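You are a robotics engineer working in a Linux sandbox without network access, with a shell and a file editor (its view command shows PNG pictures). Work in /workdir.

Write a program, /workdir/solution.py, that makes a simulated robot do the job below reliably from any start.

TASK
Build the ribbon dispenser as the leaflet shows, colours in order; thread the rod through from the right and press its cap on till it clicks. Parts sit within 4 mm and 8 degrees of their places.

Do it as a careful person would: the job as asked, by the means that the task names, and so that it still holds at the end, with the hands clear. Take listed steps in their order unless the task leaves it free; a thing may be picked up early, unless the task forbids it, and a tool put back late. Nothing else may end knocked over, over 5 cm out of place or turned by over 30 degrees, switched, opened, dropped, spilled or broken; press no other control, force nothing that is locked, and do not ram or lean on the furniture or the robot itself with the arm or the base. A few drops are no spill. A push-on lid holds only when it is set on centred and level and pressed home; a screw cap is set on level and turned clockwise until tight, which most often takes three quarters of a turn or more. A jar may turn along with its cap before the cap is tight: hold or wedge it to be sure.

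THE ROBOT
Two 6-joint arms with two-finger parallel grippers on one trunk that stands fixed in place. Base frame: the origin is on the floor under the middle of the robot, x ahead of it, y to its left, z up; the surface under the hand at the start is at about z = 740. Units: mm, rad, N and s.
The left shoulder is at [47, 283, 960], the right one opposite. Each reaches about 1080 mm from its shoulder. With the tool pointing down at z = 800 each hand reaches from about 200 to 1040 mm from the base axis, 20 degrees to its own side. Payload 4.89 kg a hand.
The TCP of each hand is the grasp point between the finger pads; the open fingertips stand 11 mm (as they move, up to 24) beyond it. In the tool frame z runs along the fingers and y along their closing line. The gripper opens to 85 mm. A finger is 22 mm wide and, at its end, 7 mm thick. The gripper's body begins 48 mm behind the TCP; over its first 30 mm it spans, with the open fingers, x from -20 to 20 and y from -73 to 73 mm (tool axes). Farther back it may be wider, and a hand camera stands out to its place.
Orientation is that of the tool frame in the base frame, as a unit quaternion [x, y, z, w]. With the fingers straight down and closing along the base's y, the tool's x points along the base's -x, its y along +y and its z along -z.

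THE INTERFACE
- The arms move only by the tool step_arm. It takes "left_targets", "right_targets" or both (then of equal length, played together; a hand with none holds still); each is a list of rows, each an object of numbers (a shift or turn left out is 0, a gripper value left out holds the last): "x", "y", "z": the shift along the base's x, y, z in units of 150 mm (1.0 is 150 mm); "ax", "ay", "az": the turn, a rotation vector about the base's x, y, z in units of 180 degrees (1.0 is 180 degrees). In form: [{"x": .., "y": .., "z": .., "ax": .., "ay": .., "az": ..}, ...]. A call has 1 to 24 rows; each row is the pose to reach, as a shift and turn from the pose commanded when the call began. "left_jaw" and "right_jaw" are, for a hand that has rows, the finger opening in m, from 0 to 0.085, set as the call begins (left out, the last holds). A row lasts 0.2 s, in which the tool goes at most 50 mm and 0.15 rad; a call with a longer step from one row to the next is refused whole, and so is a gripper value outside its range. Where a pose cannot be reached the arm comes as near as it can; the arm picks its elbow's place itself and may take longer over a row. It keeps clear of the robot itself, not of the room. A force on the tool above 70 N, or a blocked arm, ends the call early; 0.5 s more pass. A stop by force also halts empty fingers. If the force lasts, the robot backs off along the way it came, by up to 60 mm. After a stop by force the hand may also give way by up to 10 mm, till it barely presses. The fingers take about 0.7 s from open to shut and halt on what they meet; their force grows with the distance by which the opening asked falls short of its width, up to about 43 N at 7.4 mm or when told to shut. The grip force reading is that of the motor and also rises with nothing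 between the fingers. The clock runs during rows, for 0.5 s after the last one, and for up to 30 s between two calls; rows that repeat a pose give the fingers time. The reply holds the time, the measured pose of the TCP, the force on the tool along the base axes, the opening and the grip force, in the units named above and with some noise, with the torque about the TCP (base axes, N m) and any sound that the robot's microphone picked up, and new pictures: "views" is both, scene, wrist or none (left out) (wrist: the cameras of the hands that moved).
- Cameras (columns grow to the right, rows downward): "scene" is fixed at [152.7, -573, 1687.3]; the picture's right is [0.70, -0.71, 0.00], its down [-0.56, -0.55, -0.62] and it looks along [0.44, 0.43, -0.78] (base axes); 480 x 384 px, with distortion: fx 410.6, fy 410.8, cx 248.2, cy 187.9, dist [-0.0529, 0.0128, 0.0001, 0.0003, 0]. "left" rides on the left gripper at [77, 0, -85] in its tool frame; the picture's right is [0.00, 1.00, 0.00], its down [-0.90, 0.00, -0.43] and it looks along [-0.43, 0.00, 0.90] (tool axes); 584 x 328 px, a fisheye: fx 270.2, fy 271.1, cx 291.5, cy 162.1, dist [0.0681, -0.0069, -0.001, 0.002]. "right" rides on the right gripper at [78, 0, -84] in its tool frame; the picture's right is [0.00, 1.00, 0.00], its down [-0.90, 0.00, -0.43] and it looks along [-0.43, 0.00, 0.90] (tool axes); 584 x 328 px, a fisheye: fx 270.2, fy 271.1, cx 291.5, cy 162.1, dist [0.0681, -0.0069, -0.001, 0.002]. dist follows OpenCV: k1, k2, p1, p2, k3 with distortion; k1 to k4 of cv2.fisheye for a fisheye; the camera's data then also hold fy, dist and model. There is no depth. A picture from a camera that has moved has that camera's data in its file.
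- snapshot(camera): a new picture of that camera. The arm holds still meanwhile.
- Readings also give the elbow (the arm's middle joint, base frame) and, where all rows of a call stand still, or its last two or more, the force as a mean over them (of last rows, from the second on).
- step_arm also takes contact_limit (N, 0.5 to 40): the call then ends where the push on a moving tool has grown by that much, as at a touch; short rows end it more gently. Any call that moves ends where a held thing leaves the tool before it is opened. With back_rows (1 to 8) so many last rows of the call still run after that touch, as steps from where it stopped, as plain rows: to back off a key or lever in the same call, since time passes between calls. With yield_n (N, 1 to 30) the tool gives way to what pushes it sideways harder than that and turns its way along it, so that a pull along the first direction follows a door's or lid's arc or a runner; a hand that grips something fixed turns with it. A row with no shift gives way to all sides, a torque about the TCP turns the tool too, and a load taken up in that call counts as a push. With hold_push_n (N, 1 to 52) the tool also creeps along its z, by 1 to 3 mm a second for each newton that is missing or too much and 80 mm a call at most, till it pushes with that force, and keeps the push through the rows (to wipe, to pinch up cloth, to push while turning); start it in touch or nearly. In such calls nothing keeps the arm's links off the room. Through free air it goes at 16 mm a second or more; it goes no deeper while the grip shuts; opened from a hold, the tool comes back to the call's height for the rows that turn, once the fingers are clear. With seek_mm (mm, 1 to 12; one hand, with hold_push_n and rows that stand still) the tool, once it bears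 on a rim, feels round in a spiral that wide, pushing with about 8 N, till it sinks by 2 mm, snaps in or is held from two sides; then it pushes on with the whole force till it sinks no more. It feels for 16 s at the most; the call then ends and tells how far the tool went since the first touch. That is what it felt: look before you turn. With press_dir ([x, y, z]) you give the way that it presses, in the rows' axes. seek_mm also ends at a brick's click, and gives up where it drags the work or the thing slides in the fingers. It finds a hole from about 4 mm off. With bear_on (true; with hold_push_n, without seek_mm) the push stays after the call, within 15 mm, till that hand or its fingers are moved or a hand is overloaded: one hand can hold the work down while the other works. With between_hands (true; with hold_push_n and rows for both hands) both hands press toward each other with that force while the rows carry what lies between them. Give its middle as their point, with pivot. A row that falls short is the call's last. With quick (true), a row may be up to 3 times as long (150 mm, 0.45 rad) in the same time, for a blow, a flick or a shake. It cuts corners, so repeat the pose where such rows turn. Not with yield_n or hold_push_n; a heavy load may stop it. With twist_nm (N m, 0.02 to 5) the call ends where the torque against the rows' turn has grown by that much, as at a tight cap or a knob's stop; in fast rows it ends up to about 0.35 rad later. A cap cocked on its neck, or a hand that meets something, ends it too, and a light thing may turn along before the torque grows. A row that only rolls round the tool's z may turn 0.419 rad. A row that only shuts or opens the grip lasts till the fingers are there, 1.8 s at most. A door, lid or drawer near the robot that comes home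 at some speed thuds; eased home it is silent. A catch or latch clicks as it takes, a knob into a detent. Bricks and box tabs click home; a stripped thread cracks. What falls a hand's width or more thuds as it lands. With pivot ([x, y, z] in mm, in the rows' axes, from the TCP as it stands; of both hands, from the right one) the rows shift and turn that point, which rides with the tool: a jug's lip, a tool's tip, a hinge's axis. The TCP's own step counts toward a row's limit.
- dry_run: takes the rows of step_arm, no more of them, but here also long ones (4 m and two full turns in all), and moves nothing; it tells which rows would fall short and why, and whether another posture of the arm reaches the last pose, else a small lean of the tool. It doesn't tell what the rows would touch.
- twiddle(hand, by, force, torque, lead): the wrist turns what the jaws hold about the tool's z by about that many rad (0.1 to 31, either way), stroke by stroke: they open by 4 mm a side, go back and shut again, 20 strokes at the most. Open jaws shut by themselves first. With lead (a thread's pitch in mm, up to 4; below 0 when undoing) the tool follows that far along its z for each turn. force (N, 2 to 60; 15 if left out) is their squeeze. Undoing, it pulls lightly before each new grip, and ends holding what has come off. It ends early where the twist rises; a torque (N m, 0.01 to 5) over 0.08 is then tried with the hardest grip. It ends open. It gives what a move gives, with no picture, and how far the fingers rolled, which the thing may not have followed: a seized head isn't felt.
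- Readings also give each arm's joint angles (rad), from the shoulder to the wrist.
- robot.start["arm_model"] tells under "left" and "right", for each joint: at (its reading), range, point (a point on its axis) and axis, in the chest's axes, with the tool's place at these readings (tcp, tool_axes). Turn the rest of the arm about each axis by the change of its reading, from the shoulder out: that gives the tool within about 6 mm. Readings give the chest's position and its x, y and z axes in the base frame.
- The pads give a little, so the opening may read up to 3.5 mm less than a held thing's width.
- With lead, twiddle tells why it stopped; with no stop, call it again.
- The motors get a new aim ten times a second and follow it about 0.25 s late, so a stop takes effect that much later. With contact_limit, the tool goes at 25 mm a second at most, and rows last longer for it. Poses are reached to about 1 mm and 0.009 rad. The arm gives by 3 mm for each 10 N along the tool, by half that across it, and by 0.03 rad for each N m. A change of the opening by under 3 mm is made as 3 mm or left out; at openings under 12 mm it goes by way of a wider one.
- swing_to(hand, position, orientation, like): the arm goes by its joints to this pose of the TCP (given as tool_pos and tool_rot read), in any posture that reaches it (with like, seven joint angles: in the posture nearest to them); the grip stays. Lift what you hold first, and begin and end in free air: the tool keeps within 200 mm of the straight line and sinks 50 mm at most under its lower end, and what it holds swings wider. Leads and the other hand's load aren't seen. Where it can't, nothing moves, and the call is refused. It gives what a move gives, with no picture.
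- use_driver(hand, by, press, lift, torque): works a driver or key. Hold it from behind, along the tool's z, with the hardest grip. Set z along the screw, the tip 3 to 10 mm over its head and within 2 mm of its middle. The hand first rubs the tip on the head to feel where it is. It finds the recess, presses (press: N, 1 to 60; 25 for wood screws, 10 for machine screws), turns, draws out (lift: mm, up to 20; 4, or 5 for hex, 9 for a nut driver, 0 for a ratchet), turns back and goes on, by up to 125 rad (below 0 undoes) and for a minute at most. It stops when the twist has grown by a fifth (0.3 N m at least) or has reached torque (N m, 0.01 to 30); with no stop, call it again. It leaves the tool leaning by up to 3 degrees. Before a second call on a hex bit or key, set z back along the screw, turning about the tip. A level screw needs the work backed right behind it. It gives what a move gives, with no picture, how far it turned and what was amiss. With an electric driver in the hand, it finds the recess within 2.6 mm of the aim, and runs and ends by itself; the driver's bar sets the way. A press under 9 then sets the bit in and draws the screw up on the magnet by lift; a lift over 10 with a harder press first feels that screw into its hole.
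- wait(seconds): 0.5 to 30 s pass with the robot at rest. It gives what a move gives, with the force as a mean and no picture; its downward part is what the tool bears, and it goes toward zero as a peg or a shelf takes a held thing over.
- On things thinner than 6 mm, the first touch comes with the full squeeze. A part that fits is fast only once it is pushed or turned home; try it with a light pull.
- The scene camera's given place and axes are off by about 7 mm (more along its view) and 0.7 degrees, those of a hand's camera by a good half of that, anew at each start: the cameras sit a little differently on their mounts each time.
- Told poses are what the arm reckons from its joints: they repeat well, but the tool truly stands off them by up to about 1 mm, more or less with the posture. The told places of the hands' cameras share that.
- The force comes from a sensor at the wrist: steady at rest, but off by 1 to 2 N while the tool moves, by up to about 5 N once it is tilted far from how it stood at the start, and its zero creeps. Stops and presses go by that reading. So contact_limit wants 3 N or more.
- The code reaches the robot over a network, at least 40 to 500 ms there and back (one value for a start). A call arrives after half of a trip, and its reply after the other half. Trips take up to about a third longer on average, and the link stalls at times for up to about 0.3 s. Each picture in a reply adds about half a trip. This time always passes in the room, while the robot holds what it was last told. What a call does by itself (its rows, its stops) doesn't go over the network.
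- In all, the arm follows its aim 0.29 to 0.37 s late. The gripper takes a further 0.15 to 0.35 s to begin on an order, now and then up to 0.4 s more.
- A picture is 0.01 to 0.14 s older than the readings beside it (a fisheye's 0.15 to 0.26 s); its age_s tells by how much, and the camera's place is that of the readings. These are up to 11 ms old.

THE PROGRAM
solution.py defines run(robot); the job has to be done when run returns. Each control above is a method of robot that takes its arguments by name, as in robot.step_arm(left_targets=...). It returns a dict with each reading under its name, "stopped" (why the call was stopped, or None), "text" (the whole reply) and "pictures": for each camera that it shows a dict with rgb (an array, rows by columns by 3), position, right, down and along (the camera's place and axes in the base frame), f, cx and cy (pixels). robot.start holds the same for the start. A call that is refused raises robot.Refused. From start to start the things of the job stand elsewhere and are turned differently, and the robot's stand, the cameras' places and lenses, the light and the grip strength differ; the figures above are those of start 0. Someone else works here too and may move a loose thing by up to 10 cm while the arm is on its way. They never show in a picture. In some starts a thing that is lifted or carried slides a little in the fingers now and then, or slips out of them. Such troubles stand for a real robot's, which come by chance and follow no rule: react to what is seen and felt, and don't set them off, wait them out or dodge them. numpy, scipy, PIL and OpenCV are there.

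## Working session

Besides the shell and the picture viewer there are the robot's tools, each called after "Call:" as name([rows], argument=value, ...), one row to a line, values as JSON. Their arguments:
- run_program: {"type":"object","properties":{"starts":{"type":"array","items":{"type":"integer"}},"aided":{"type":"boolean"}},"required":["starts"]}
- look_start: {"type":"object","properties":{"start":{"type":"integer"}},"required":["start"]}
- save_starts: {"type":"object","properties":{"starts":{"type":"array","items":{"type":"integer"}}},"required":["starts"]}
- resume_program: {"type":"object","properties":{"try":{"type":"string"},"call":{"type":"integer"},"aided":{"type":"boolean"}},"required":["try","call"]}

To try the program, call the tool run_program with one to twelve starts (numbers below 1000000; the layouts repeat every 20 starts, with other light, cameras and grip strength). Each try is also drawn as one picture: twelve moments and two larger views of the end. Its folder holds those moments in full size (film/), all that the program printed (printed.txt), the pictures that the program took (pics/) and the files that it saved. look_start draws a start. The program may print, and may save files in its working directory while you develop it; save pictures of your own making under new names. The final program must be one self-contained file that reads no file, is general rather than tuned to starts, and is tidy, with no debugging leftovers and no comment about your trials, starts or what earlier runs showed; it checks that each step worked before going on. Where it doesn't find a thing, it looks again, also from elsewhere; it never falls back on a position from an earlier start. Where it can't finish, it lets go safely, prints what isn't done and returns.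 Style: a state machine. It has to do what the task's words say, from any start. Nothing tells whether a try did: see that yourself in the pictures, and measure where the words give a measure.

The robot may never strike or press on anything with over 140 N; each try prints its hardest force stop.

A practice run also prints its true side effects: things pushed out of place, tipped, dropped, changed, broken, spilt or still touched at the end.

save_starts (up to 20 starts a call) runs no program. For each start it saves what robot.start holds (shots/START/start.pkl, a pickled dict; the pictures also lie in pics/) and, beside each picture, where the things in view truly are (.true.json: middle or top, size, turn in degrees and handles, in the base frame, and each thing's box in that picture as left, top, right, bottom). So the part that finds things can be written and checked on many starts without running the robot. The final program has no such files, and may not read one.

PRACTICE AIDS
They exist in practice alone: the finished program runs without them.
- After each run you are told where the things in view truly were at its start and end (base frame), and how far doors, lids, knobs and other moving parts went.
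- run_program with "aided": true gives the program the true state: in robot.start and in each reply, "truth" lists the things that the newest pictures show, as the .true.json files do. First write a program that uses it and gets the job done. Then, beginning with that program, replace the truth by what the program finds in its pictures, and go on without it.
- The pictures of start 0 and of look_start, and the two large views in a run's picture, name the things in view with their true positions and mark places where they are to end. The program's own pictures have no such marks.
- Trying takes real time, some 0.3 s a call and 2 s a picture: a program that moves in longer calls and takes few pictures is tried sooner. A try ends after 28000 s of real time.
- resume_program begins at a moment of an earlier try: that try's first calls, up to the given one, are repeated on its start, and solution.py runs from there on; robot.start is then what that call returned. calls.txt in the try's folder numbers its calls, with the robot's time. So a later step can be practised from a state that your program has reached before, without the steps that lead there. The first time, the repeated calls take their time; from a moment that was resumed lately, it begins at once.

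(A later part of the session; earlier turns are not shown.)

```bash
cd /workdir && cat src/a_geometry.py src/b_shapes.py
```

```text
"""Builds the ribbon dispenser of the leaflet with two arms and their hand cameras.

Lengths are in mm, angles in degrees unless a name says otherwise, poses are 4 x 4 matrices.
"""
from contextlib import suppress
from copy import copy
from enum import Enum
from functools import cached_property, lru_cache
from itertools import chain, product
from typing import NamedTuple

import cv2
import numpy as np
from scipy import fft
from scipy.ndimage import gaussian_filter1d
from scipy.spatial.transform import Rotation

# ====================================================================== geometry

X, Y, Z = np.eye(3)
EYE = np.eye(4)


def pose(position=(0, 0, 0), rotation=np.eye(3)):
    result = np.eye(4)
    result[:3, :3], result[:3, 3] = rotation, position
    return result


def shift(x=0.0, y=0.0, z=0.0):
    return pose((x, y, z))


def turn(axis, degrees):
    return twist(np.r_[0, 0, 0, np.asarray(axis) * np.radians(degrees)])


def twist(step):
    """The pose of a shift and a rotation vector (rad)."""
    return pose(step[:3], Rotation.from_rotvec(step[3:]).as_matrix())


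def untwist(frame):
    return np.r_[frame[:3, 3], Rotation.from_matrix(frame[:3, :3]).as_rotvec()]


def flat(x, y, z, yaw):
    return shift(x, y, z) @ turn(Z, yaw)


def inverse(frame):
    return pose(-frame[:3, :3].T @ frame[:3, 3], frame[:3, :3].T)


def carry(frame, points):
    return np.asarray(points, float) @ frame[:3, :3].T + frame[:3, 3]


def unit(vectors):
    return vectors / (np.linalg.norm(vectors, axis=-1, keepdims=True) + 1e-12)


def angle_between(a, b):
    return np.degrees(np.arccos(np.clip(unit(a) @ unit(b), -1, 1)))


def yaw_of(frame):
    return np.degrees(np.arctan2(frame[1, 0], frame[0, 0]))


def wrap(degrees):
    return (degrees + 180) % 360 - 180


def apart(a, b):
    """Distance and angle between two poses."""
    step = untwist(inverse(a) @ b)
    return np.linalg.norm(step[:3]), np.degrees(np.linalg.norm(step[3:]))


def swing(a, b):
    """The smallest rotation that takes direction a to direction b."""
    return turn(unit(np.cross(a, b)), angle_between(a, b))


def leaning(degrees, azimuths):
    """Rotations by one angle about several level axes."""
    return [turn(turn(Z, azimuth)[:3, 0], degrees) for azimuth in azimuths]


def ramp(values, low, high):
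    return np.clip((values - low) / (high - low), 0, 1)


def rectangle(x0, x1, y0, y1):
    return np.array([[x0, y0], [x1, y0], [x1, y1], [x0, y1]], float)


def arc(radius, start=0.0, sweep=360.0, centre=(0, 0)):
    count = int(sweep / (9 if radius > 15 else 15))
    angles = np.radians(start + np.linspace(0, sweep, count + 1))
    points = np.c_[np.cos(angles), np.sin(angles)] * radius + centre
    return points[:-1] if sweep == 360 else points


class Solid:
    """A convex solid between two outlines that lie at two heights of a frame."""

    def __init__(self, outline, low, high, frame=EYE, top=None):
        count = len(outline)
        lower = carry(frame, np.c_[outline, np.full(count, low)])
        upper = carry(frame, np.c_[outline if top is None else top, np.full(count, high)])
        self.corners = np.r_[lower, upper]
        self.middle = self.corners.mean(0)
        self.radius = np.linalg.norm(self.corners - self.middle, axis=1).max()
        sides = unit(np.cross(np.roll(lower, -1, 0) - lower, upper - lower))
        sides *= np.sign(((lower - self.middle) * sides).sum(1))[:, None]
        up = frame[:3, 2]
        self.normals = np.r_[sides, [-up, up]]
        self.offsets = (self.corners @ self.normals.T).max(0)
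        self.edges = []
        for i in range(count):
            j = (i + 1) % count
            self.edges += [(lower[i], lower[j], sides[i], -up), (upper[i], upper[j], sides[i], up),
                           (lower[i], upper[i], sides[i], sides[i - 1])]
        self.skin = np.concatenate([np.linspace(a, b, 2 + int(np.linalg.norm(b - a) / 30)) for a, b, _, _ in self.edges])

    def distance(self, points):
        """How far points lie outside, at least; negative inside."""
        heights = points @ self.normals.T - self.offsets
        aside, beyond = heights[:, :-2].max(1), heights[:, -2:].max(1)
        return np.where(np.minimum(aside, beyond) > 0, np.hypot(aside, beyond), np.maximum(aside, beyond))

    def hides(self, points, eye, margin):
        """Which points the solid, grown by a margin, hides from an eye."""
        height = points @ self.normals.T - self.offsets - margin
        rate = (eye - points) @ self.normals.T
        rate = np.where(abs(rate) < 1e-9, 1e-9, rate)
        crossing = -height / rate
        enter = np.where(rate < 0, crossing, 0).max(1)
        leave = np.where(rate > 0, crossing, 1).min(1)
        return np.maximum(enter, 0) < np.minimum(leave, 1)


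def box(x0, x1, y0, y1, z0, z1):
    return Solid(rectangle(x0, x1, y0, y1), z0, z1)


def marking(outline, height, frame=EYE, facing=1):
    """The edges of a flat outline on a face: a slot, a hole or a label."""
    points, normal = carry(frame, np.c_[outline, np.full(len(outline), height)]), facing * frame[:3, 2]
    return [(a, b, normal, normal) for a, b in zip(points, np.roll(points, -1, 0))]


class Shape:
    """Convex solids, with points strung along the edges that a picture can show."""

    def __init__(self, solids, markings=(), step=3.0, unseen=()):
        self.solids = list(solids) + list(unseen)
        rows = []
        edges = [(edge, False) for solid in solids for edge in solid.edges] + [(edge, True) for edge in markings]
        for (a, b, left, right), drawn in edges:
            count = max(1, int(round(np.linalg.norm(b - a) / step)))
            sharp = left @ right > 0.99 if drawn else left @ right < 0.6
            rows += [np.r_[a + (b - a) * (k + 0.5) / count, unit(b - a), left, right, sharp] for k in range(count)]
        rows = np.array(rows)
        self.points, self.tangents, self.left, self.right = np.split(rows[:, :12], 4, axis=1)
        self.sharp = rows[:, 12] > 0
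        self.skin = np.concatenate([solid.corners for solid in self.solids] + [self.points[self.sharp]])
        self.middle = (self.skin.min(0) + self.skin.max(0)) / 2
        self.radius = np.linalg.norm(self.skin - self.middle, axis=1).max()

    @cached_property
    def core(self):
        """Points that are strewn through its inside."""
        points = np.random.default_rng(0).uniform(self.skin.min(0), self.skin.max(0), (6000, 3))
        return points[np.min([solid.distance(points) for solid in self.solids], 0) < -1.5][:150]

    def outline(self, eye):
        """Which edge points face an eye as a contour or as a crease."""
        sight = unit(eye - self.points)
        left, right = (sight * self.left).sum(1), (sight * self.right).sum(1)
        contour = (left > 0) != (right > 0)
        crease = self.sharp & (np.minimum(left, right) > 0.15)
        return (contour | crease) & (abs((sight * self.tangents).sum(1)) < 0.97)

    def shown(self, eye):
        """The numbers of the edge points that an eye can see."""
        chosen = np.flatnonzero(self.outline(eye))
        return chosen[~self.hides(self.points[chosen], eye, -0.3)]

    def bottom(self, where):
        return carry(where, self.skin)[:, 2].min()

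    def standing(self, rotation, point):
        """The pose, so turned, with the middle over a point and the bottom at its height."""
        middle = carry(rotation, self.middle)
        return shift(point[0] - middle[0], point[1] - middle[1], point[2] - self.bottom(rotation)) @ rotation

    def hides(self, points, eye, margin):
        hidden = np.zeros(len(points), bool)
        way = unit(eye - points)
        for solid in self.solids:
            near = np.linalg.norm(np.cross(solid.middle - points, way), axis=1) < solid.radius + 2 * abs(margin)
            near &= ~hidden
            if near.any():
                hidden[near] = solid.hides(points[near], eye, margin)
        return hidden

    def distance(self, points, limit=40.0):
        """The least distance of points from the shape, up to a limit."""
        for solid in self.solids:
            near = np.linalg.norm(points - solid.middle, axis=1) < solid.radius + limit
            if near.any():
                limit = min(limit, solid.distance(points[near]).min())
        return limit


def room_between(shape_a, pose_a, shape_b, pose_b, limit=40.0):
    """About how far apart two shapes are, up to a limit; negative where they overlap."""
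    b_in_a = inverse(pose_a) @ pose_b
    if np.linalg.norm(carry(b_in_a, shape_b.middle) - shape_a.middle) > shape_a.radius + shape_b.radius + limit:
        return limit
    limit = shape_a.distance(carry(b_in_a, shape_b.skin), limit)
    return shape_b.distance(carry(inverse(b_in_a), shape_a.skin), limit)


# ====================================================================== the things of the job

TABLE_Z = 740.0
BOARD_TOP, BOARD_HALF = 14.0, (115.0, 130.0)
BASE_TOP = 22.0
SLOT_DEPTH = 10.0
SLOT_Y = 8.0
HOLE_HEIGHT = 38.5
AXIS_HEIGHT = BASE_TOP - SLOT_DEPTH + HOLE_HEIGHT
END_X = 82.0
DIVIDER_XS = (-48.0, -16.0, 16.0, 48.0)
ROLL_XS = {"white": -64.0, "green": -32.0, "red": 0.0, "yellow": 32.0, "purple": 64.0}
PEG_X, PEG_Y = 88.0, -42.0
ROD_SHAFT, ROD_HEAD = 186.0, 16.0
ALONG_X = pose(rotation=np.array([Y, Z, X]).T)

# Where the parts wait, in the frames of their boards.
END_PLATE_STANDS = ((-19.5, 5.0), (-80.5, 5.0))
DIVIDER_STANDS = ((80.7, 85.0), (26.9, 85.0), (-26.9, 85.0), (-80.7, 85.0))
ROD_STAND = (87.0, -102.0, 28.0)


def plate_shape(thickness, width, height, bore):
    """Origin in the middle of the foot, x across the faces, z up."""
    outline = np.r_[[[width / 2, 0]], arc(width / 2, 0, 180, (0, height - width / 2)), [[-width / 2, 0]]]
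    hole = arc(bore / 2, centre=(0, HOLE_HEIGHT))
    holes = [edge for side in (-1, 1) for edge in marking(hole, side * thickness / 2, ALONG_X, side)]
    return Shape([Solid(outline, -thickness / 2, thickness / 2, ALONG_X)], holes, 2.5)


def base_shape():
    """Origin under the middle, x toward the rod's head, the pegs at -y."""
    mouths = [(x, 2.6, 20.8) for x in DIVIDER_XS] + [(x, 4.6, 25.8) for x in (-END_X, END_X)]
    lines = [edge for x, half_x, half_y in mouths
             for edge in marking(rectangle(x - half_x, x + half_x, SLOT_Y - half_y, SLOT_Y + half_y), BASE_TOP)]
    pegs = [Solid(arc(2.5, centre=(x, PEG_Y))[::2], BASE_TOP, BASE_TOP + 14) for x in (-PEG_X, PEG_X)]
    wedges = [Solid(np.array([[11, 0], [23.5, 0], [23.5, 7]]) * [side, 1] + [SLOT_Y, BASE_TOP], x - 12, x + 12, ALONG_X)
              for x in ROLL_XS.values() for side in (-1, 1)]
    return Shape([box(-105, 105, -55, 55, 0, BASE_TOP)] + pegs, lines, unseen=wedges)


def roll_shape():
    """Origin in the middle, z along the bore."""
    rings = [edge for side in (-1, 1) for radius in (21.0, 5.5)
             for edge in marking(arc(radius), side * 12.5, facing=side)]
    return Shape([Solid(arc(28.0), -12.5, 12.5)], rings, 2.5)


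def rod_shape():
    """Origin where the shaft leaves the head, x toward the head."""
    taper = Solid(arc(1.2), -ROD_SHAFT, 4 - ROD_SHAFT, ALONG_X, top=arc(3.3))
    shaft = Solid(arc(3.3), 4 - ROD_SHAFT, 0, ALONG_X)
    chamfer = Solid(arc(11.0), ROD_HEAD - 2, ROD_HEAD, ALONG_X, top=arc(9.0))
    return Shape([taper, shaft, Solid(arc(11.0), 0, ROD_HEAD - 2, ALONG_X), chamfer], step=6.0)


def cap_shape():
    """Origin in the middle, open toward -z."""
    hole = marking(arc(5.5), -10, facing=-1)
    return Shape([Solid(arc(10.6), -10, 8), Solid(arc(10.6), 8, 10, top=arc(8.6))], hole, 2.0)


def guide_shape():
    """Origin under the middle, x along the bar, z along the teeth."""
    teeth = [box(x - 1.6, x + 1.6, -4, 4, 12, 26) for x in (-80, -48, -16, 16, 48, 80)]
    holes = [edge for x in (-PEG_X, PEG_X) for edge in marking(arc(3.0, centre=(x, 0))[::2], 12)]
    return Shape([box(-98, 98, -8, 8, 0, 12)] + teeth, holes, 2.5)


BOARD = Shape([Solid(rectangle(-1, 1, -1, 1) * BOARD_HALF, 0, BOARD_TOP)], step=4.0)
CRADLES = Shape([box(x - 5, x + 5, -113, -91, BOARD_TOP, 30) for x in (-56, 56)])
LEAFLET = Shape([Solid(np.array([[0, 0], [195, 0], [135, 268]]), -212, 212, ALONG_X)], step=12.0)
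BASE = base_shape()
END_PLATE = plate_shape(8.0, 50.0, 63.5, 9.5)
DIVIDER = plate_shape(4.0, 40.0, 58.5, 12.0)
ROLL = roll_shape()
ROD = rod_shape()
CAP = cap_shape()
GUIDE = guide_shape()


class Thing:
    """A thing of the job: its shape, and its pose on the table or in the tool frame of the hand that holds it."""

    def __init__(self, name, shape, place):
        self.name, self.shape, self.place = name, shape, place
        self.parent = None  # the hand that holds it, or the thing that it rides on

    @property
    def pose(self):
        return self.place if self.parent is None else self.parent.pose @ self.place

    @property
    def middle(self):
        return carry(self.pose, self.shape.middle)

    def put(self, where, parent=None):
        self.parent = parent
        self.place = where if parent is None else inverse(parent.pose) @ where

    def attach(self, parent):
        self.put(self.pose, parent)
        return self


# ====================================================================== the gripper

DOWN = turn(Y, 180)
CAMERA_IN_TOOL = pose((76.7, 0, -84.1), np.array([[0, 1, 0], [-0.903, 0, -0.43], [-0.43, 0, 0.903]]).T)


def finger_reach(gap):
    """How far the fingertips stand beyond the tool point at an opening."""
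    return np.sqrt(57.5 ** 2 - (gap / 2 - 5.5) ** 2) - 33.7


def fingertip_shape(tip=9.5, inner=42.4, outer=50.3):
    """The contour that the open fingers' ends show to their own camera."""
    lines = []
    for side in (-1, 1):
        path = np.array([[9, outer, tip - 6], [9, outer, tip - 1], [9, outer - 1, tip], [9, inner + 1, tip],
                         [7, inner, tip], [-7, inner, tip]]) * [1, side, 1]
        lines += [(a, b, -Z, -Z) for a, b in zip(path[::2], path[1::2])]
    return Shape([], lines, 1.0)


FINGERTIPS = fingertip_shape()


@lru_cache(maxsize=None)
def gripper_shape(gap, with_camera=True):
    tip, half = finger_reach(gap), gap / 2
    solids = [box(-20, 20, -42, 42, -100, -48), Solid(arc(38.0)[::2], -200, -97), box(-56, -37, -22, 22, -122, -79)]
    for side in (-1, 1):
        finger = np.array([[half, tip], [half + 7, tip], [half + 14, tip - 38], [half, tip - 38]])
        links = np.array([[half + 3, tip - 36], [half + 24, tip - 36], [half + 36, tip - 50], [40, -85], [6, -60]])
        links = cv2.convexHull(links.astype(np.float32))[:, 0]
        solids += [Solid(finger * [side, 1], -11, 11, ALONG_X), Solid(links * [side, 1], -19, 19, ALONG_X)]
    if with_camera:
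        solids.append(Solid(rectangle(-15, 15, -16, 16), -28, 0, CAMERA_IN_TOOL))
    return Shape(solids, step=5.0)
```

```bash
cd /workdir && cat src/c_vision.py src/d_search.py
```

```text
# ====================================================================== pictures

class Camera:
    """A hand's camera: how it truly sits on its mount, and the hue that the table has in it."""

    def __init__(self):
        self.mount = EYE
        self.table_hue = None


class View:
    """One fisheye picture, with the poses of its camera and of the tool that carries it."""

    def __init__(self, picture, camera, gap):
        self.camera, self.gap = camera, gap
        self.slack = EYE  # how far the arm stood off its told pose, as far as a fit has shown it
        self.blockers = []  # what stood in the way only while this picture was taken
        axes = Rotation.from_matrix(np.c_[picture["right"], picture["down"], picture["along"]]).as_matrix()
        self.told = pose(picture["position"], axes)
        self.tool = self.told @ inverse(CAMERA_IN_TOOL)  # for the fingers in the picture only
        self.focal = np.array([picture["f"], picture["fy"]])
        self.centre = np.array([picture["cx"], picture["cy"]])
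        self.lens = np.r_[np.array(picture["dist"])[::-1], 1.0]
        self.rgb = np.asarray(picture["rgb"], np.float32)
        self.size = np.array(self.rgb.shape[1::-1])
        self.free = self.free_pixels()
        self.tones = self.tones_against_table()

    @property
    def pose(self):
        return self.told @ self.camera.mount @ self.slack

    def pixels(self, local):
        """Where points given in the camera's frame appear."""
        radius = np.hypot(local[..., 0], local[..., 1]) + 1e-12
        angle = np.arctan2(radius, local[..., 2])
        return local[..., :2] * (angle * np.polyval(self.lens, angle ** 2) / radius)[..., None] * self.focal + self.centre

    def project(self, points):
        return self.pixels(carry(inverse(self.pose), points))

    def sample(self, image, pixels, how=cv2.INTER_LINEAR):
        pixels = pixels.astype(np.float32)
        return cv2.remap(image, pixels[..., 0], pixels[..., 1], how)

    def shows(self, pixels):
        return self.sample(self.free, pixels.reshape(-1, 1, 2)).reshape(pixels.shape[:-1]) > 0.99

    def sees(self, points, blockers):
        """Which points are in the picture and behind none of some shapes."""
        seen = self.shows(self.project(points)) if len(points) else np.zeros(0, bool)
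        for shape, where in blockers + self.blockers:
            back = inverse(where)
            seen[seen] = ~shape.hides(carry(back, points[seen]), carry(back, self.pose[:3, 3]), 0.8)
        return seen

    def tones_at(self, points):
        return self.sample(self.tones, self.project(points)[:, None])[:, 0]

    def free_pixels(self):
        """The part of the picture that neither the lens's rim nor the fingers cover."""
        columns, rows = np.meshgrid(np.arange(self.size[0]), np.arange(self.size[1]))
        free = (np.hypot(columns - self.centre[0], rows - self.centre[1]) < 1.08 * self.focal[0]).astype(np.uint8)
        to_camera = inverse(self.pose) @ self.tool
        for solid in gripper_shape(round(self.gap), False).solids[3:]:
            hull = cv2.convexHull(self.pixels(carry(to_camera, solid.corners)).astype(np.int32))
            cv2.fillConvexPoly(free, hull, 0)
        margin = 5 if self.camera.mount is not EYE else 21
        free = cv2.erode(free, np.ones((margin, margin), np.uint8))
        free[:3], free[-3:], free[:, :3], free[:, -3:] = 0, 0, 0, 0
        return free.astype(np.float32)

    def tones_against_table(self):
        """Log brightness, log red/green and log green/blue, all zero for the table's wood."""
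        red, green, blue = np.moveaxis(np.log(cv2.GaussianBlur(self.rgb, (0, 0), 0.7) + 8), -1, 0)
        tones = np.dstack([(red + green + blue) / 3, red - green, green - blue])
        clipped = self.rgb[..., 0] >= 248
        if self.camera.table_hue is None:
            values = tones[(self.free > 0) & ~clipped & (self.rgb[..., 0] > 110)]
            warm = values[values[:, 2] > np.percentile(values[:, 2], 88) - 0.1]
            self.camera.table_hue = np.median(warm[:, 1:], axis=0)
        tones[..., 1:] -= self.camera.table_hue
        burnt = clipped & (tones[..., 2] > -0.16)
        tones[burnt, 1:] = np.maximum(tones[burnt, 1:], 0)
        values = tones[self.free > 0]
        table = values[np.linalg.norm(values[:, 1:], axis=1) < 0.06]
        tones[..., 0] -= np.median(table[:, 0]) if len(table) > 2000 else np.percentile(values[:, 0], 75)
        return tones


# ====================================================================== fitting shapes to edges

MOUNT_SPREAD = np.r_[3.0, 3.0, 6.0, np.radians([0.4, 0.4, 0.4])]
ARM_SPREAD = np.r_[0.5, 0.5, 0.5, np.radians([0.08, 0.08, 0.08])]


class Edges:
    """The edge points of a thing that one view should show, and the picture's steps across them."""

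    STRIDE = 0.5

    def __init__(self, view, shape, where, blockers, width):
        self.view, masked = view, shape is not FINGERTIPS
        self.faint = 0.035 if masked else 0.3  # the size of a step that counts half
        chosen = shape.shown(carry(inverse(where), view.pose[:3, 3]))
        if masked:
            chosen = chosen[view.sees(carry(where, shape.points[chosen]), blockers)]
        self.points, tangents = shape.points[chosen], shape.tangents[chosen]
        self.count = len(self.points)
        if self.count:
            self.pixels = view.project(carry(where, self.points))
            along = unit(view.project(carry(where, self.points + 0.3 * tangents)) - self.pixels)
            self.normals = along[:, ::-1] * [1, -1]
            self.offsets = np.arange(-2 * width - 6, 2 * width + 7) * self.STRIDE
            self.steps = self.steps_across(along, masked)

    def steps_across(self, along, masked):
        """The size of the colour step at each offset, with hue counting more than brightness."""
        lines = self.pixels[:, None] + self.offsets[:, None] * self.normals[:, None]
        colour = np.mean([self.view.sample(self.view.rgb, lines + k * along[:, None], cv2.INTER_CUBIC)
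                          for k in (-1.4, 0, 1.4)], axis=0)
        slope = gaussian_filter1d(colour, 1.6, axis=1, order=1) / self.STRIDE
        level = gaussian_filter1d(colour, 8.0, axis=1) + 25
        change = slope / level
        brightness = change.mean(2)
        hue = np.linalg.norm(change - brightness[..., None], axis=2)
        return np.hypot(brightness, 2.0 * hue) * (self.view.sample(self.view.free, lines) if masked else 1)

    def motion(self, where):
        """Pixels across the edges per shift and turn of the thing (its frame), and per those of the camera."""
        to_camera = inverse(self.view.pose) @ where
        local = carry(to_camera, self.points)
        gradient = np.stack([((self.view.pixels(local + 0.05 * axis) - self.pixels) * self.normals).sum(1) / 0.05
                             for axis in np.eye(3)], axis=1)
        own = gradient @ to_camera[:3, :3]
        return np.c_[own, np.cross(self.points, own)], -np.c_[gradient, np.cross(local, gradient)]

    def ridges(self):
        """The steps that are stronger than their neighbours, rated from 0 to 1."""
        steps = self.steps
        peaks = np.zeros_like(steps)
        peaks[:, 1:-1] = (steps[:, 1:-1] > steps[:, :-2]) & (steps[:, 1:-1] >= steps[:, 2:])
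        return peaks * steps ** 2 / (steps ** 2 + self.faint ** 2)

    def nearest(self, width):
        """For each point the offset of the step that most likely is its edge, and that step's rating."""
        ridges = self.ridges() * (abs(self.offsets) <= width)
        best = (ridges * np.exp(-0.5 * (self.offsets / (0.7 * width)) ** 2)).argmax(1).clip(1, len(self.offsets) - 2)
        rows = np.arange(self.count)
        before, at, after = (self.steps[rows, best + k] for k in (-1, 0, 1))
        fraction = np.clip(0.5 * (before - after) / (before - 2 * at + after - 1e-9), -1, 1)
        return self.offsets[best] + self.STRIDE * fraction, ridges[rows, best]


def spread(shifts, turns, frame=EYE):
    """A matrix whose columns are the one-sigma shifts and turns of a thing, along the axes of a frame in it."""
    axes, origin = frame[:3, :3], frame[:3, 3]
    columns = [np.r_[axis, 0, 0, 0] * size for axis, size in zip(axes.T, shifts)]
    columns += [np.r_[np.cross(origin, axis), axis] * np.radians(size) for axis, size in zip(axes.T, turns)]
    return np.array([column for column in columns if column.any()]).T


class Fit:
    """The pose at which a shape's edges best lie on those of some pictures."""

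    def __init__(self, views, shape, guess, freedom, blockers=(), play=1.0):
        self.views, self.shape, self.blockers = [copy(view) for view in views], shape, list(blockers)
        self.pose, self.freedom = guess, freedom
        self.moved = np.zeros(freedom.shape[1])
        self.play = ARM_SPREAD * play * (len(views) > 1)
        self.slacks = {view: np.zeros(6) for view in self.views}
        self.score, self.count = 0.0, 0

    @property
    def merit(self):
        """The score, lessened where few edges bear it out."""
        return self.score * self.count / (self.count + 15)

    def share(self, tone):
        """How much of the shape has a tone, as far as the pictures show it."""
        points = carry(self.pose, self.shape.core)
        values = np.concatenate([tone(view.tones_at(points))[view.sees(points, self.blockers)] for view in self.views])
        return values.sum() / max(len(values), 1)

    def edges(self, width):
        found = [Edges(view, self.shape, self.pose, self.blockers, width) for view in self.views]
        return [edges for edges in found if edges.count]

    def step(self, amounts):
        self.pose = self.pose @ twist(self.freedom @ amounts)
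        self.moved += amounts

    def search(self, reach=1.0):
        """Random search, from blurred steps to sharp ones, over the poses that the freedom allows."""
        found = self.edges(24)
        if not found:
            return self
        rates = np.concatenate([edges.motion(self.pose)[0] for edges in found]) @ self.freedom / Edges.STRIDE
        ridges = np.concatenate([edges.ridges() for edges in found]).astype(np.float32)
        every = max(1, len(rates) // 300)
        rates, ridges = rates[::every], ridges[::every]
        rows, length = np.arange(len(rates)), ridges.shape[1]
        random = np.random.default_rng(0)
        scale = np.sqrt((rates ** 2).mean(0)) + 1e-6
        trials = random.normal(size=(3000, len(scale))) * reach
        for blur in (5.0, 3.5, 2.5, 1.8, 1.4):
            soft = np.max([np.roll(ridges, k, 1) * np.exp(-0.5 * (k / blur) ** 2) for k in range(-10, 11)], axis=0)
            soft = soft - 0.7 * soft.mean(1, keepdims=True)
            soft[:, [0, -1]] = 0
            at = np.rint(trials @ rates.T + length // 2).astype(int).clip(0, length - 1)
            merit = soft[rows, at].mean(1) - 0.004 * ((trials + self.moved) ** 2).sum(1)
            best = trials[np.argsort(-merit)[:40]]
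            jitter = random.normal(size=(1200, len(scale))) * np.minimum(0.5 * blur / scale, 0.5 * reach)
            trials = np.r_[best, np.tile(best, (30, 1)) + jitter]
        self.step(best[0])
        return self

    def refine(self, widths=(4, 3, 2, 2), camera=None):
        """Robust least squares on the nearest steps. With a camera, the fingertips count and its mount is solved for."""
        for width in widths:
            found = self.edges(width)
            if not found:
                self.score, self.count = 0.0, 0
                return self
            own = len(self.moved)
            known = np.r_[self.moved, untwist(camera.mount) / MOUNT_SPREAD if camera else np.zeros(6),
                          np.ravel([self.slacks[edges.view] for edges in found])]
            blocks = []
            for index, edges in enumerate(found):
                of_thing, of_camera = edges.motion(self.pose)
                rates = np.zeros((edges.count, len(known)))
                rates[:, :own] = of_thing @ self.freedom
                rates[:, own:own + 6] = of_camera * MOUNT_SPREAD * bool(camera)
                rates[:, own + 6 * index + 6:own + 6 * index + 12] = of_camera * self.play
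                blocks.append((rates, *edges.nearest(width)))
                if camera:
                    tips = Edges(edges.view, FINGERTIPS, edges.view.tool, [], width)
                    rates = np.zeros((tips.count, len(known)))
                    rates[:, own:own + 6] = tips.motion(edges.view.tool)[1] * MOUNT_SPREAD
                    blocks.append((rates, *tips.nearest(width)))
            rates, offsets, ratings = (np.concatenate(part) for part in zip(*blocks))
            amounts = np.zeros(len(known))
            for softness in np.linspace(width / 2, width / 5, 6):
                weights = 2.0 * ratings / (1 + ((offsets - rates @ amounts) / softness) ** 2)
                stiffness = rates.T @ (rates * weights[:, None]) + np.eye(len(known))
                amounts = np.linalg.solve(stiffness, rates.T @ (weights * offsets) - known)
            self.step(amounts[:own])
            if camera:
                camera.mount = camera.mount @ twist(amounts[own:own + 6] * MOUNT_SPREAD)
            else:
                for edges, more in zip(found, amounts[own + 6:].reshape(-1, 6)):
                    self.slacks[edges.view] += more
                    edges.view.slack = edges.view.slack @ twist(more * self.play)
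            self.score = float(np.mean(ratings * np.exp(-0.5 * ((offsets - rates @ amounts) / 0.8) ** 2)))
            self.count = len(offsets)
        return self

    def solve(self):
        return self.search().search().search(0.4).refine()


# ====================================================================== finding things by colour, seen from above

NEUTRAL = (-0.16, -0.28)


def around(point, reach):
    return point[0] - reach, point[0] + reach, point[1] - reach, point[1] + reach


def hue_distance(tones, hue):
    return np.hypot(tones[..., 1] - hue[0], tones[..., 2] - hue[1])


def neutral(tones):
    return ramp(hue_distance(tones, NEUTRAL), 0.19, 0.11)


def gray(tones):
    return neutral(tones) * ramp(tones[..., 0], -0.9, -0.6)


def white(tones):
    return neutral(tones) * ramp(tones[..., 0], -0.08, 0.17)


def wood(tones):
    return ramp(hue_distance(tones, (0.01, 0.02)), 0.17, 0.10) * ramp(tones[..., 0], -0.9, -0.6)


def beech(tones):
    return ramp(0.08 * tones[..., 1] + 0.12 * tones[..., 2], 0.005, 0.016) * ramp(hue_distance(tones, (0.08, 0.12)), 0.4, 0.25)


def dark(tones):
    return ramp(tones[..., 0], -0.1, -0.7)


def groove(tones):
    shade = np.ascontiguousarray(tones[..., 0] - 0.5 * tones[..., 2])
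    return ramp(cv2.morphologyEx(shade, cv2.MORPH_BLACKHAT, np.ones((7, 7), np.uint8)), 0.05, 0.3)


def walnut(tones):
    return ramp(tones[..., 1] - 0.5 * tones[..., 2], 0.0, 0.08) * ramp(tones[..., 0], -0.15, -0.45) \
        * ramp(tones[..., 1], 0.6, 0.45)


def cherry(tones):
    return ramp(tones[..., 1], 0.25, 0.45) * ramp(tones[..., 2], 0.0, -0.12)


RIBBONS = {
    "white": lambda tones: neutral(tones) * ramp(tones[..., 0], -0.45, -0.15),
    "green": lambda tones: ramp(tones[..., 1], -0.28, -0.42) * ramp(tones[..., 0], -0.3, -0.6),
    "red": lambda tones: ramp(tones[..., 1], 0.35, 0.55),
    "yellow": lambda tones: ramp(tones[..., 2], 0.3, 0.55) * ramp(tones[..., 1], 0.35, 0.2),
    "purple": lambda tones: ramp(tones[..., 2], -0.45, -0.65),
}


def patch(half_x, half_y, x=0.0, y=0.0):
    return lambda u, v: (abs(u - x) <= half_x) & (abs(v - y) <= half_y)


def ring(inner, outer):
    return lambda u, v: (np.hypot(u, v) >= inner) & (np.hypot(u, v) <= outer)


def less(area, hole):
    return lambda u, v: area(u, v) & ~hole(u, v)


def slots(u, v):
    return np.any([patch(3.5, 21, x, SLOT_Y)(u, v) for x in (-END_X, END_X) + DIVIDER_XS], axis=0)


class Stencil:
    """How a thing looks from above: areas with the tones that they should, or should not, have."""

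    def __init__(self, radius, cell, heights, parts):
        self.radius, self.cell, self.heights, self.parts = radius, cell, heights, parts


BOARD_STENCIL = Stencil(195, 5, [14], [(1, gray, less(patch(115, 130), patch(85, 100))),
                                       (-1, gray, less(patch(135, 150), patch(118, 133)))])
LEAFLET_STENCIL = Stencil(250, 5, [4], [(1, wood, patch(205, 10, y=-14)), (-1, wood, patch(205, 12, y=14)),
                                        (1, neutral, patch(205, 7, y=9)),
                                        (-0.3, neutral, less(patch(240, 8, y=8), patch(215, 30)))])
BASE_STENCIL = Stencil(140, 2.5, [BASE_TOP], [(0.5, beech, less(patch(104, 54), patch(88, 34))),
                                              (-0.5, beech, less(patch(119, 69), patch(107, 57))),
                                              (1, groove, slots), (-1, groove, less(patch(100, 21, y=SLOT_Y), slots))])
GUIDE_STENCIL = Stencil(120, 2.5, [12, 26], [(1, walnut, patch(97, 7)),
                                             (-0.7, dark, less(patch(112, 26), patch(104, 17)))])
CAP_STENCILS = [Stencil(30, 2, [top + 17], [(1, cherry, ring(0, 9)), (-1, cherry, ring(22, 29))]) for top in (0, BOARD_TOP)]
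ROLL_STENCILS = {colour: Stencil(46, 2, [25, 32, 39], [(0.6, tone, ring(22.5, 26.5)), (0.6, white, ring(8, 17)),
                                                        (-0.3, white, ring(0, 4)), (-0.5, white, ring(37, 45))])
                 for colour, tone in RIBBONS.items()}


class Overhead:
    """Pictures laid onto a level plane, leaving out what known things cover."""

    def __init__(self, views, area, height, cell, covers=()):
        self.xs, self.ys = np.arange(area[0], area[1], cell), np.arange(area[2], area[3], cell)
        self.x, self.y = np.meshgrid(self.xs, self.ys)
        points = np.dstack([self.x, self.y, np.full(self.x.shape, TABLE_Z + height)])
        self.tones, self.weights = [], []
        for view in views:
            free = view.free.copy()
            for shape, where in covers:
                for solid in shape.solids:
                    local = carry(inverse(view.pose) @ where, solid.skin)
                    local = local[local[:, 2] > 0.2 * np.linalg.norm(local, axis=1)]
                    if len(local) > 2:
                        cv2.fillConvexPoly(free, cv2.convexHull(view.pixels(local).astype(np.int32)), 0)
            pixels = view.project(points)
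            steepness = unit(view.pose[:3, 3] - points)[..., 2]
            self.tones.append(view.sample(view.tones, pixels))
            self.weights.append(view.sample(free, pixels) * np.clip(steepness, 0, 1) ** 4)
        self.total = np.sum(self.weights, axis=0)
        self.seen = (self.total > 0.02).astype(np.float32)

    def layer(self, tone):
        summed = sum(tone(tones) * weights for tones, weights in zip(self.tones, self.weights))
        return (self.seen * summed / np.maximum(self.total, 1e-6)).astype(np.float32)


def find(views, stencil, area, yaws=(0,), covers=()):
    """The best place for a stencil in an area (x0, x1, y0, y1): its score, and a pose at the height that fits."""
    rim = stencil.radius
    reach = np.arange(-(rim // stencil.cell), rim // stencil.cell + 1) * stencil.cell
    x, y = np.meshgrid(reach, reach)
    best = (-np.inf, None)
    for height in stencil.heights:
        plan = Overhead(views, np.add(area, [-rim, rim, -rim, rim]), height, stencil.cell, covers)
        inside = (plan.x >= area[0]) & (plan.x <= area[1]) & (plan.y >= area[2]) & (plan.y <= area[3])
        size = [fft.next_fast_len(length, real=True) for length in plan.x.shape]
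        layers = {tone: fft.rfft2(plan.layer(tone), size) for _, tone, _ in stencil.parts}
        for yaw in yaws:
            cos, sin = np.cos(np.radians(yaw)), np.sin(np.radians(yaw))
            spectrum = 0
            for weight, tone, region in stencil.parts:
                kernel = region(x * cos + y * sin, y * cos - x * sin).astype(np.float32)
                spectrum = spectrum + layers[tone] * fft.rfft2(kernel * (weight / kernel.sum()), size).conj()
            score = np.roll(fft.irfft2(spectrum, size), len(reach) // 2, (0, 1))[:len(plan.ys), :len(plan.xs)]
            score[~inside] = -9
            at = np.unravel_index(score.argmax(), score.shape)
            if score[at] > best[0]:
                best = (float(score[at]), flat(plan.x[at], plan.y[at], TABLE_Z + height, yaw))
    return best


def front_edge(views, covers):
    """The table's near edge, as the slope and offset of x over y."""
    plan = Overhead(views, (300, 720, -450, 350), 0, 4, covers)
    change = np.cumsum((3 * plan.layer(wood) - 1) * plan.seen, axis=1)
    edge = plan.xs[change.argmin(1)]
    slope = np.median((edge[100:] - edge[:100]) / (plan.ys[100:] - plan.ys[:100]))
    return slope, np.median(edge - slope * plan.ys)


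# ====================================================================== finding things by their edges, however they lie

class EdgeField:
    """For some pictures, how clearly an edge of each direction runs through each point over a patch of the table."""

    CELL, LAYER, DIRECTIONS, LIFTS = 2.5, 5.0, 8, 8

    def __init__(self, views, centre, reach, shape, covers):
        self.views, self.shape = views, shape
        self.centre = np.r_[centre[:2], TABLE_Z]
        self.rim = int(shape.radius / self.CELL) + 2
        self.span = 2 * int(reach / self.CELL)
        area = around(centre, (self.rim + self.span // 2) * self.CELL)
        heights = np.arange(self.LIFTS + min(2 * shape.radius, 70) // self.LAYER + 1) * self.LAYER
        plans = (Overhead(views, area, height, self.CELL / 2, covers) for height in heights)
        layers = [[self.oriented(*seen) for seen in zip(plan.tones, plan.weights)] for plan in plans]
        self.field = np.ascontiguousarray(np.transpose(layers, (1, 2, 0, 3, 4)))

    def oriented(self, tones, weights):
        """Edges by the direction across them. An even grain does not count."""
        down, right = np.gradient(tones * np.float32([1, 2, 2]), axis=(0, 1))
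        doubled = np.dstack([(right ** 2 - down ** 2).sum(2), 2 * (right * down).sum(2)])
        doubled *= ((weights > 0.04) / (np.linalg.norm(doubled, axis=2) + 0.025 ** 2))[..., None]
        doubled = (cv2.GaussianBlur(doubled, (0, 0), 1.2) - cv2.GaussianBlur(doubled, (0, 0), 7))[::2, ::2]
        angles = 2 * np.pi * np.arange(self.DIRECTIONS) / self.DIRECTIONS
        return np.int16([100 * doubled @ [np.cos(angle), np.sin(angle)] for angle in angles])

    def best_place(self, rotation):
        """The score and pose of the place where the shape, so turned, lies best on the edges."""
        where = self.shape.standing(rotation, self.centre)
        total, count = np.zeros((self.LIFTS, self.span, self.span), np.int16), 0
        for view, field in zip(self.views, self.field):
            eye = view.pose[:3, 3]
            chosen = self.shape.shown(carry(inverse(where), eye))
            chosen = chosen[::1 + len(chosen) // 60]
            points, tangents = carry(where, self.shape.points[chosen]), self.shape.tangents[chosen] @ rotation[:3, :3].T
            sight = eye - points
            along = tangents - sight * tangents[:, 2:] / sight[:, 2:]
            directions = np.rint(np.arctan2(along[:, 0], -along[:, 1]) / np.pi * self.DIRECTIONS).astype(int)
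            cells = np.rint((points - self.centre) / [self.CELL, self.CELL, self.LAYER]).astype(int) + [self.rim, self.rim, 0]
            for direction, (x, y, z) in zip(directions % self.DIRECTIONS, cells):
                total += field[direction, z:z + self.LIFTS, y:y + self.span, x:x + self.span]
            count += len(chosen)
        z, y, x = np.unravel_index(total.argmax(), total.shape)
        found = shift((x - self.span // 2) * self.CELL, (y - self.span // 2) * self.CELL, z * self.LAYER) @ where
        return total[z, y, x] / (count + 20), found

    def poses(self, rotations):
        """The best place for each of some rotations, the likeliest first."""
        return [where for _, where in sorted(map(self.best_place, rotations), key=lambda place: -place[0])]
```

```bash
cd /workdir && cat src/e_hand.py src/f_bench.py
```

```text
# ====================================================================== one arm

class Setback(Exception):
    """A step did not work. The state machine decides how to go on."""


class Lost(Setback):
    """A thing is not where it was thought to be."""

    def __init__(self, thing):
        super().__init__(f"the {thing.name} is not where it was")
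        self.thing = thing


class NoWay(Setback):
    """No clear way leads to a pose."""


def lean(degrees):
    """Fingers down, tilted so that the camera rises (above zero) or sinks (below zero)."""
    return turn(Y, degrees) @ DOWN


def straight(start, goal, step, step_degrees=7.5):
    """Poses along the straight way from start to goal, without the start."""
    way = goal[:3, 3] - start[:3, 3]
    spin = Rotation.from_matrix(goal[:3, :3] @ start[:3, :3].T).as_rotvec()
    count = int(np.ceil(max(np.linalg.norm(way) / step, np.degrees(np.linalg.norm(spin)) / step_degrees, 1)))
    return [pose(start[:3, 3] + way * k / count, Rotation.from_rotvec(spin * k / count).as_matrix() @ start[:3, :3])
            for k in range(1, count + 1)]


class Hand:
    """One arm with its gripper and camera."""

    UPPER_ARM, FOREARM, SIDE_STEP, WRIST_STEP, TOOL_LENGTH = 425.0, 392.0, 127.0, 100.0, 242.0
    ROLL_RANGE, GIRTH = 175.0, 53.0

    def __init__(self, robot, side):
        self.robot, self.side = robot, side
        self.sign = 1 if side == "left" else -1
        self.shoulder = np.add(robot.start["chest position"], robot.start["arm_model"][side]["point"][0])
        self.home = shift(500, self.sign * 480, TABLE_Z + 300) @ DOWN
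        self.camera = Camera()
        self.partner = self.load = None
        self.unloaded = np.zeros(3)  # the force read just before the load was taken
        self.read(robot.start)
        self.aim, self.doubt = self.pose, 1.0  # the pose that the arm was last told, and the variance of that guess

    def read(self, reply):
        self.pose = pose(reply[self.side + "_tool_pos"], Rotation.from_quat(reply[self.side + "_tool_rot"]).as_matrix())
        self.gap = reply[self.side + "_finger_gap"]
        self.force = np.array(reply[self.side + "_contact_force"])
        self.reply = reply

    @property
    def gripper(self):
        return gripper_shape(round(self.gap)), self.pose

    @property
    def parked(self):
        return apart(self.aim, self.home)[0] < 10

    # ---- kinematics

    def wrist(self, position, direction):
        """The wrist's centre, the normal of the arm's plane and the middle wrist axis, for a tool point and axis."""
        centre = position - self.TOOL_LENGTH * direction
        out = centre - self.shoulder
        side = np.clip(self.sign * self.SIDE_STEP / np.hypot(out[0], out[1]), -1, 1)
        azimuth = np.arctan2(out[1], out[0]) + np.arcsin(side)
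        normal = np.array([-np.sin(azimuth), np.cos(azimuth), 0])
        return centre, normal, unit(np.cross(direction, normal))

    def roll(self, tool):
        """The angle of the last joint."""
        axis = self.wrist(tool[:3, 3], tool[:3, 2])[2]
        return np.degrees(np.arctan2(np.cross(axis, tool[:3, 0]) @ tool[:3, 2], -axis @ tool[:3, 0]))

    def posture(self, tool):
        """How well a pose is within reach (above zero: reached), and the middles of balls round wrist and forearm."""
        centre, normal, axis = self.wrist(tool[:3, 3], tool[:3, 2])
        joint = centre - self.WRIST_STEP * axis + self.sign * self.SIDE_STEP * normal
        out = joint - self.shoulder
        span = np.linalg.norm(out)
        along = min((span ** 2 + self.UPPER_ARM ** 2 - self.FOREARM ** 2) / (2 * span), self.UPPER_ARM)
        elbow = self.shoulder + along * unit(out) + np.sqrt(self.UPPER_ARM ** 2 - along ** 2) * unit(np.cross(out, normal))
        fold = angle_between(tool[:3, 2], joint - elbow)
        ease = min(self.UPPER_ARM + self.FOREARM - 8 - span, span - 260, 3 * (self.ROLL_RANGE - 6 - abs(self.roll(tool))),
                   3 * (75 - abs(90 - angle_between(tool[:3, 2], normal))), 3 * (140 - fold))
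        housings = ((centre, tool[:3, 2]), (centre - self.WRIST_STEP * axis, axis), (joint, normal))
        balls = [middle + offset * way for middle, way in housings for offset in (-30, 30)]
        balls += [joint + (elbow - joint) * share for share in np.arange(0.1, 1, 0.15)]
        return ease, np.array(balls)

    def sweep(self, start, goal, step=42.0):
        """Like a straight way, but the last joint turns evenly, so that it never has to pass its stops."""
        rolls = self.roll(start), self.roll(goal)
        tilt = untwist(swing(start[:3, 2], goal[:3, 2]))
        count = max(len(straight(start, goal, step)), int(abs(rolls[1] - rolls[0]) / 9))
        while True:
            poses = []
            for share in np.arange(1, count + 1) / count:
                position = start[:3, 3] + share * (goal[:3, 3] - start[:3, 3])
                direction = twist(tilt * share)[:3, :3] @ start[:3, 2]
                spin = turn(-direction, rolls[0] + share * (rolls[1] - rolls[0]))[:3, :3]
                x_axis = spin @ -self.wrist(position, direction)[2]
                poses.append(pose(position, np.c_[x_axis, np.cross(direction, x_axis), direction]))
            if max(apart(a, b)[1] for a, b in zip([start] + poses, poses)) < 8.2 or count > 150:
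                return poses
            count += 1 + count // 6

    def way(self, start, goal):
        """With a load, the way that turns it least, if the wrist can follow that; else a sweep."""
        poses = straight(start, goal, 42)
        rolls = [self.roll(tool) for tool in [start] + poses]
        if self.load and abs(np.diff(rolls)).max() < 15 and all(self.posture(tool)[0] > 0 for tool in poses):
            return poses
        return self.sweep(start, goal)

    # ---- moving

    def send(self, poses, jaw=None, **options):
        """One call of the arm. Returns why it was stopped, or None."""
        rows = []
        for target in poses:
            way = (target[:3, 3] - self.aim[:3, 3]) / 150
            spin = Rotation.from_matrix(target[:3, :3] @ self.aim[:3, :3].T).as_rotvec() / np.pi
            rows.append(dict(zip(("x", "y", "z", "ax", "ay", "az"), map(float, np.r_[way, spin]))))
        options[self.side + "_targets"] = rows
        if jaw is not None:
            options[self.side + "_jaw"] = jaw / 1000
        moved = apart(self.aim, poses[-1])[0] > 4
        self.read(self.robot.step_arm(**options))
        self.partner.read(self.reply)
        if self.reply["stopped"] and apart(self.partner.aim, self.partner.pose)[0] > 1:
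            self.partner.aim, self.partner.doubt = self.partner.pose, 4.0
        stopped = self.reply["stopped"]
        distance, angle = apart(self.pose, poses[-1])
        if stopped and "row's line" in stopped:
            way = [step for a, b in zip([self.aim] + poses, poses) for step in straight(a, b, 0.2)]
            self.aim = min(way, key=lambda step: np.linalg.norm((step - self.pose)[:3, 3]))
        elif stopped or distance > 15 or angle > 6:
            self.aim, self.doubt = self.pose, 4.0
        else:
            self.aim = poses[-1]
            if moved and not options.get("contact_limit"):
                gain = self.doubt / (self.doubt + 0.2)
                self.aim = self.aim @ twist(gain * untwist(inverse(self.aim) @ self.pose))
                self.doubt = (1 - gain) * self.doubt + 0.01
        for hand in (self, self.partner):
            if hand.load and f"({hand.side} hand): the held thing left the tool" in str(stopped):
                raise Setback(f"the {hand.load.name} slipped out of the fingers")
        return stopped

    def follow(self, poses, jaw=None, **options):
        for first in range(0, len(poses), 20):
            if self.send(poses[first:first + 20], jaw, **options):
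                return self.reply["stopped"]
            jaw = None
        return None

    def go(self, poses, jaw=None):
        """A move through free air."""
        stopped = self.follow(poses, jaw)
        if stopped or apart(self.pose, poses[-1])[0] > 8:
            raise Setback(f"the {self.side} arm did not get through ({stopped or 'fell short'})")

    def slide(self, goal, step=20.0, jaw=None):
        self.go(straight(self.aim, goal, step), jaw)

    def rise(self, height, step=15.0):
        self.slide(shift(z=height) @ self.aim, step)

    def feel(self, goal, limit, step=2.0):
        """A straight move that ends at a touch. Returns by how much it stayed short of the goal."""
        way = unit(goal[:3, 3] - self.aim[:3, 3])
        self.follow(straight(self.aim, goal, step), contact_limit=limit)
        return (goal[:3, 3] - self.pose[:3, 3]) @ way

    def rub(self, across, along):
        """Bears lightly on the rim that the load has met and circles over it, so that the load can sink in."""
        centre = shift(z=-1.5) @ self.aim
        circles = [min(1, (21 - k) / 8) * (np.sin(k) * across + np.cos(k) * along) for k in range(22)]
        self.send([shift(*offset) @ centre for offset in circles] + [centre])

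    def wiggle(self):
        """A dying sway that leaves a held part in the middle of its play."""
        centre = self.aim
        sways = [centre @ flat(0.5 * size, size, 0, 0) for size in (1.6, -1.3, 1.0, -0.7)]
        sways += [centre @ turn(Z, size) for size in (2.2, -1.8, 1.4, -1.0, 0.6, 0)]
        self.send([sway for sway in sways for _ in range(2)])

    def grip(self, opening):
        self.send([self.aim] * 6, opening)

    def look(self):
        self.send([self.aim] * 2, views="wrist")
        pictures = self.reply["pictures"] or self.robot.snapshot(camera=self.side)["pictures"]
        return View(pictures[self.side], self.camera, self.gap)


# ====================================================================== the workbench: what is where, and how to get there

class Bench:
    """Both hands and all known things, with collision checks and ways between poses."""

    def __init__(self, robot):
        self.left, self.right = Hand(robot, "left"), Hand(robot, "right")
        self.left.partner, self.right.partner = self.right, self.left
        self.things, self.boards, self.lost = [], [], []
        self.front = None  # the table's near edge

    def shapes(self, without=()):
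        return [(thing.shape, thing.pose) for thing in self.things if thing not in without and thing not in self.lost]

    def riders(self, carrier):
        return [thing for thing in self.things if carrier is not None and thing.parent is carrier]

    def off_boards(self, points):
        """How far points lie outside the boards' outlines; negative over a board."""
        return np.min([(abs(carry(inverse(board.pose), points)[..., :2]) - BOARD_HALF).max(-1) for board in self.boards], 0)

    def ground(self, point):
        """The point of the table or of a board under a point."""
        return np.r_[point[:2], TABLE_Z + BOARD_TOP * (self.off_boards(point) < 0)]

    def room(self, hand, tool, gap=None, without=(), limit=30.0):
        """The least clearance of an arm, its gripper and its load at a pose, up to a limit."""
        gripper = gripper_shape(round(hand.gap if gap is None else gap))
        movers = [(gripper, tool)]
        if hand.load and hand.load not in without:
            movers.append((hand.load.shape, tool @ hand.load.place))
        other, girth, obstacles = hand.partner, Hand.GIRTH, self.shapes([hand.load, *self.riders(hand.load), *without])
        balls = hand.posture(tool)[1]
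        limit = min(limit, balls[:, 2].min() - girth - TABLE_Z)
        if other not in without:
            other_balls = other.posture(other.pose)[1]
            limit = min(limit, np.linalg.norm(balls[:, None] - other_balls, axis=2).min() - 2 * girth - 15)
            limit = gripper.distance(carry(inverse(tool), other_balls), limit + girth) - girth
            obstacles.append(other.gripper)
        for shape, where in movers:
            limit = min(limit, carry(where, shape.skin)[:, 2].min() - TABLE_Z)
        for shape, where in obstacles:
            limit = shape.distance(carry(inverse(where), balls), limit + girth) - girth
            for mover, mover_pose in movers:
                limit = room_between(mover, mover_pose, shape, where, limit)
        return limit

    def route(self, hand, goal, gap, margin):
        """The lowest way to a pose that keeps a margin, except near ends that are themselves tighter."""
        ends = [(end[:3, 3], self.room(hand, end, gap, limit=margin)) for end in (hand.aim, goal)]
        if ends[1][1] < 2:
            return None

        def clear(tool):
            wanted = min(room + 0.2 * np.linalg.norm(tool[:3, 3] - end) for end, room in ends)
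            return self.room(hand, tool, gap, limit=margin) >= min(margin, wanted) - 1

        for stops in self.detours(hand, goal):
            poses = [way for a, b in zip([hand.aim] + stops, stops) for way in hand.way(a, b)]
            if all(hand.posture(way)[0] > -5 for way in poses) \
                    and all(clear(way) for a, b in zip([hand.aim] + poses, poses) for way in straight(a, b, 22)):
                return poses
        return None

    def make_way(self, hand, poses, gap=None, margin=15):
        """Parks the other hand if it is free and too near to any of these poses."""
        other = hand.partner
        if not other.load and not other.parked and any(self.room(hand, tool, gap, self.things) < margin for tool in poses):
            self.park(other)

    def travel(self, hand, goal, jaw=None):
        """Takes a hand to a pose. The other hand makes way if it has to and can."""
        gap, other = max(hand.gap, jaw or 0), hand.partner
        if goal is not hand.home:
            self.make_way(hand, [goal], gap, 20)
        poses = self.route(hand, goal, gap, 14)
        if poses is None and not other.load and not other.parked and goal is not hand.home:
            self.park(other)
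            poses = self.route(hand, goal, gap, 14)
        poses = poses or self.route(hand, goal, gap, 7)
        if poses is None:
            raise NoWay(f"no clear way for the {hand.side} hand")
        hand.go(poses, jaw)

    @staticmethod
    def detours(hand, goal):
        yield [goal]
        start = hand.aim
        for height in TABLE_Z + np.array([100, 130, 170, 220, 290, 370]):
            up, over = (shift(z=max(0, height - end[2, 3])) @ end for end in (start, goal))
            yield [up, over, goal]
            middle = (up[:3, 3] + over[:3, 3]) / 2
            for x in (middle[0] - 60, 560):
                via = hand.sweep(up, over)
                via = via[len(via) // 2]
                yield [up, shift(x=x - via[0, 3]) @ via, over, goal]

    def park(self, hand):
        if not hand.parked:
            self.travel(hand, hand.home)

    # ---- looking

    def look(self, hand):
        view = hand.look()
        view.blockers = [hand.partner.gripper]
        return view

    def viewpoint(self, point, yaw, tilt, distance):
        """The tool pose from which a point appears in the part of the picture that the fingers leave free."""
        rotation = turn(Z, yaw) @ lean(tilt)
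        camera = rotation @ CAMERA_IN_TOOL
        return shift(*(point - carry(camera @ turn(X, 13), distance * Z))) @ rotation

    def look_at(self, hand, point, yaw=0.0, tilt=0.0, distance=220.0):
        """A picture of a point, from the feasible pose that is nearest to the wanted one."""
        choices = [(abs(dyaw) + 1.5 * abs(dtilt) + 0.6 * more, yaw + dyaw, tilt + dtilt, distance + more)
                   for dyaw in (0, -20, 20, -45, 45, -80, 80) for dtilt in (0, -15, 15, -30) for more in (0, 50, 110, 200)]
        jaw = None if hand.load else 85
        for _, *choice in sorted(choices):
            tool = self.viewpoint(point, *choice)
            if hand.posture(tool)[0] > 10 and self.room(hand, tool, jaw) >= 20:
                with suppress(NoWay):
                    self.travel(hand, tool, jaw)
                    return self.look(hand)
        raise NoWay(f"no place for the {hand.side} camera")

    def look_round(self, hand, point, angles, distance):
        """Pictures of a point from those of some yaws and tilts that can be reached; two at the least."""
        views = []
        for yaw, tilt in angles:
            with suppress(NoWay):
                views.append(self.look_at(hand, point, yaw, tilt, distance))
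        if len(views) < 2:
            raise NoWay(f"too few places for the {hand.side} camera")
        return views
```

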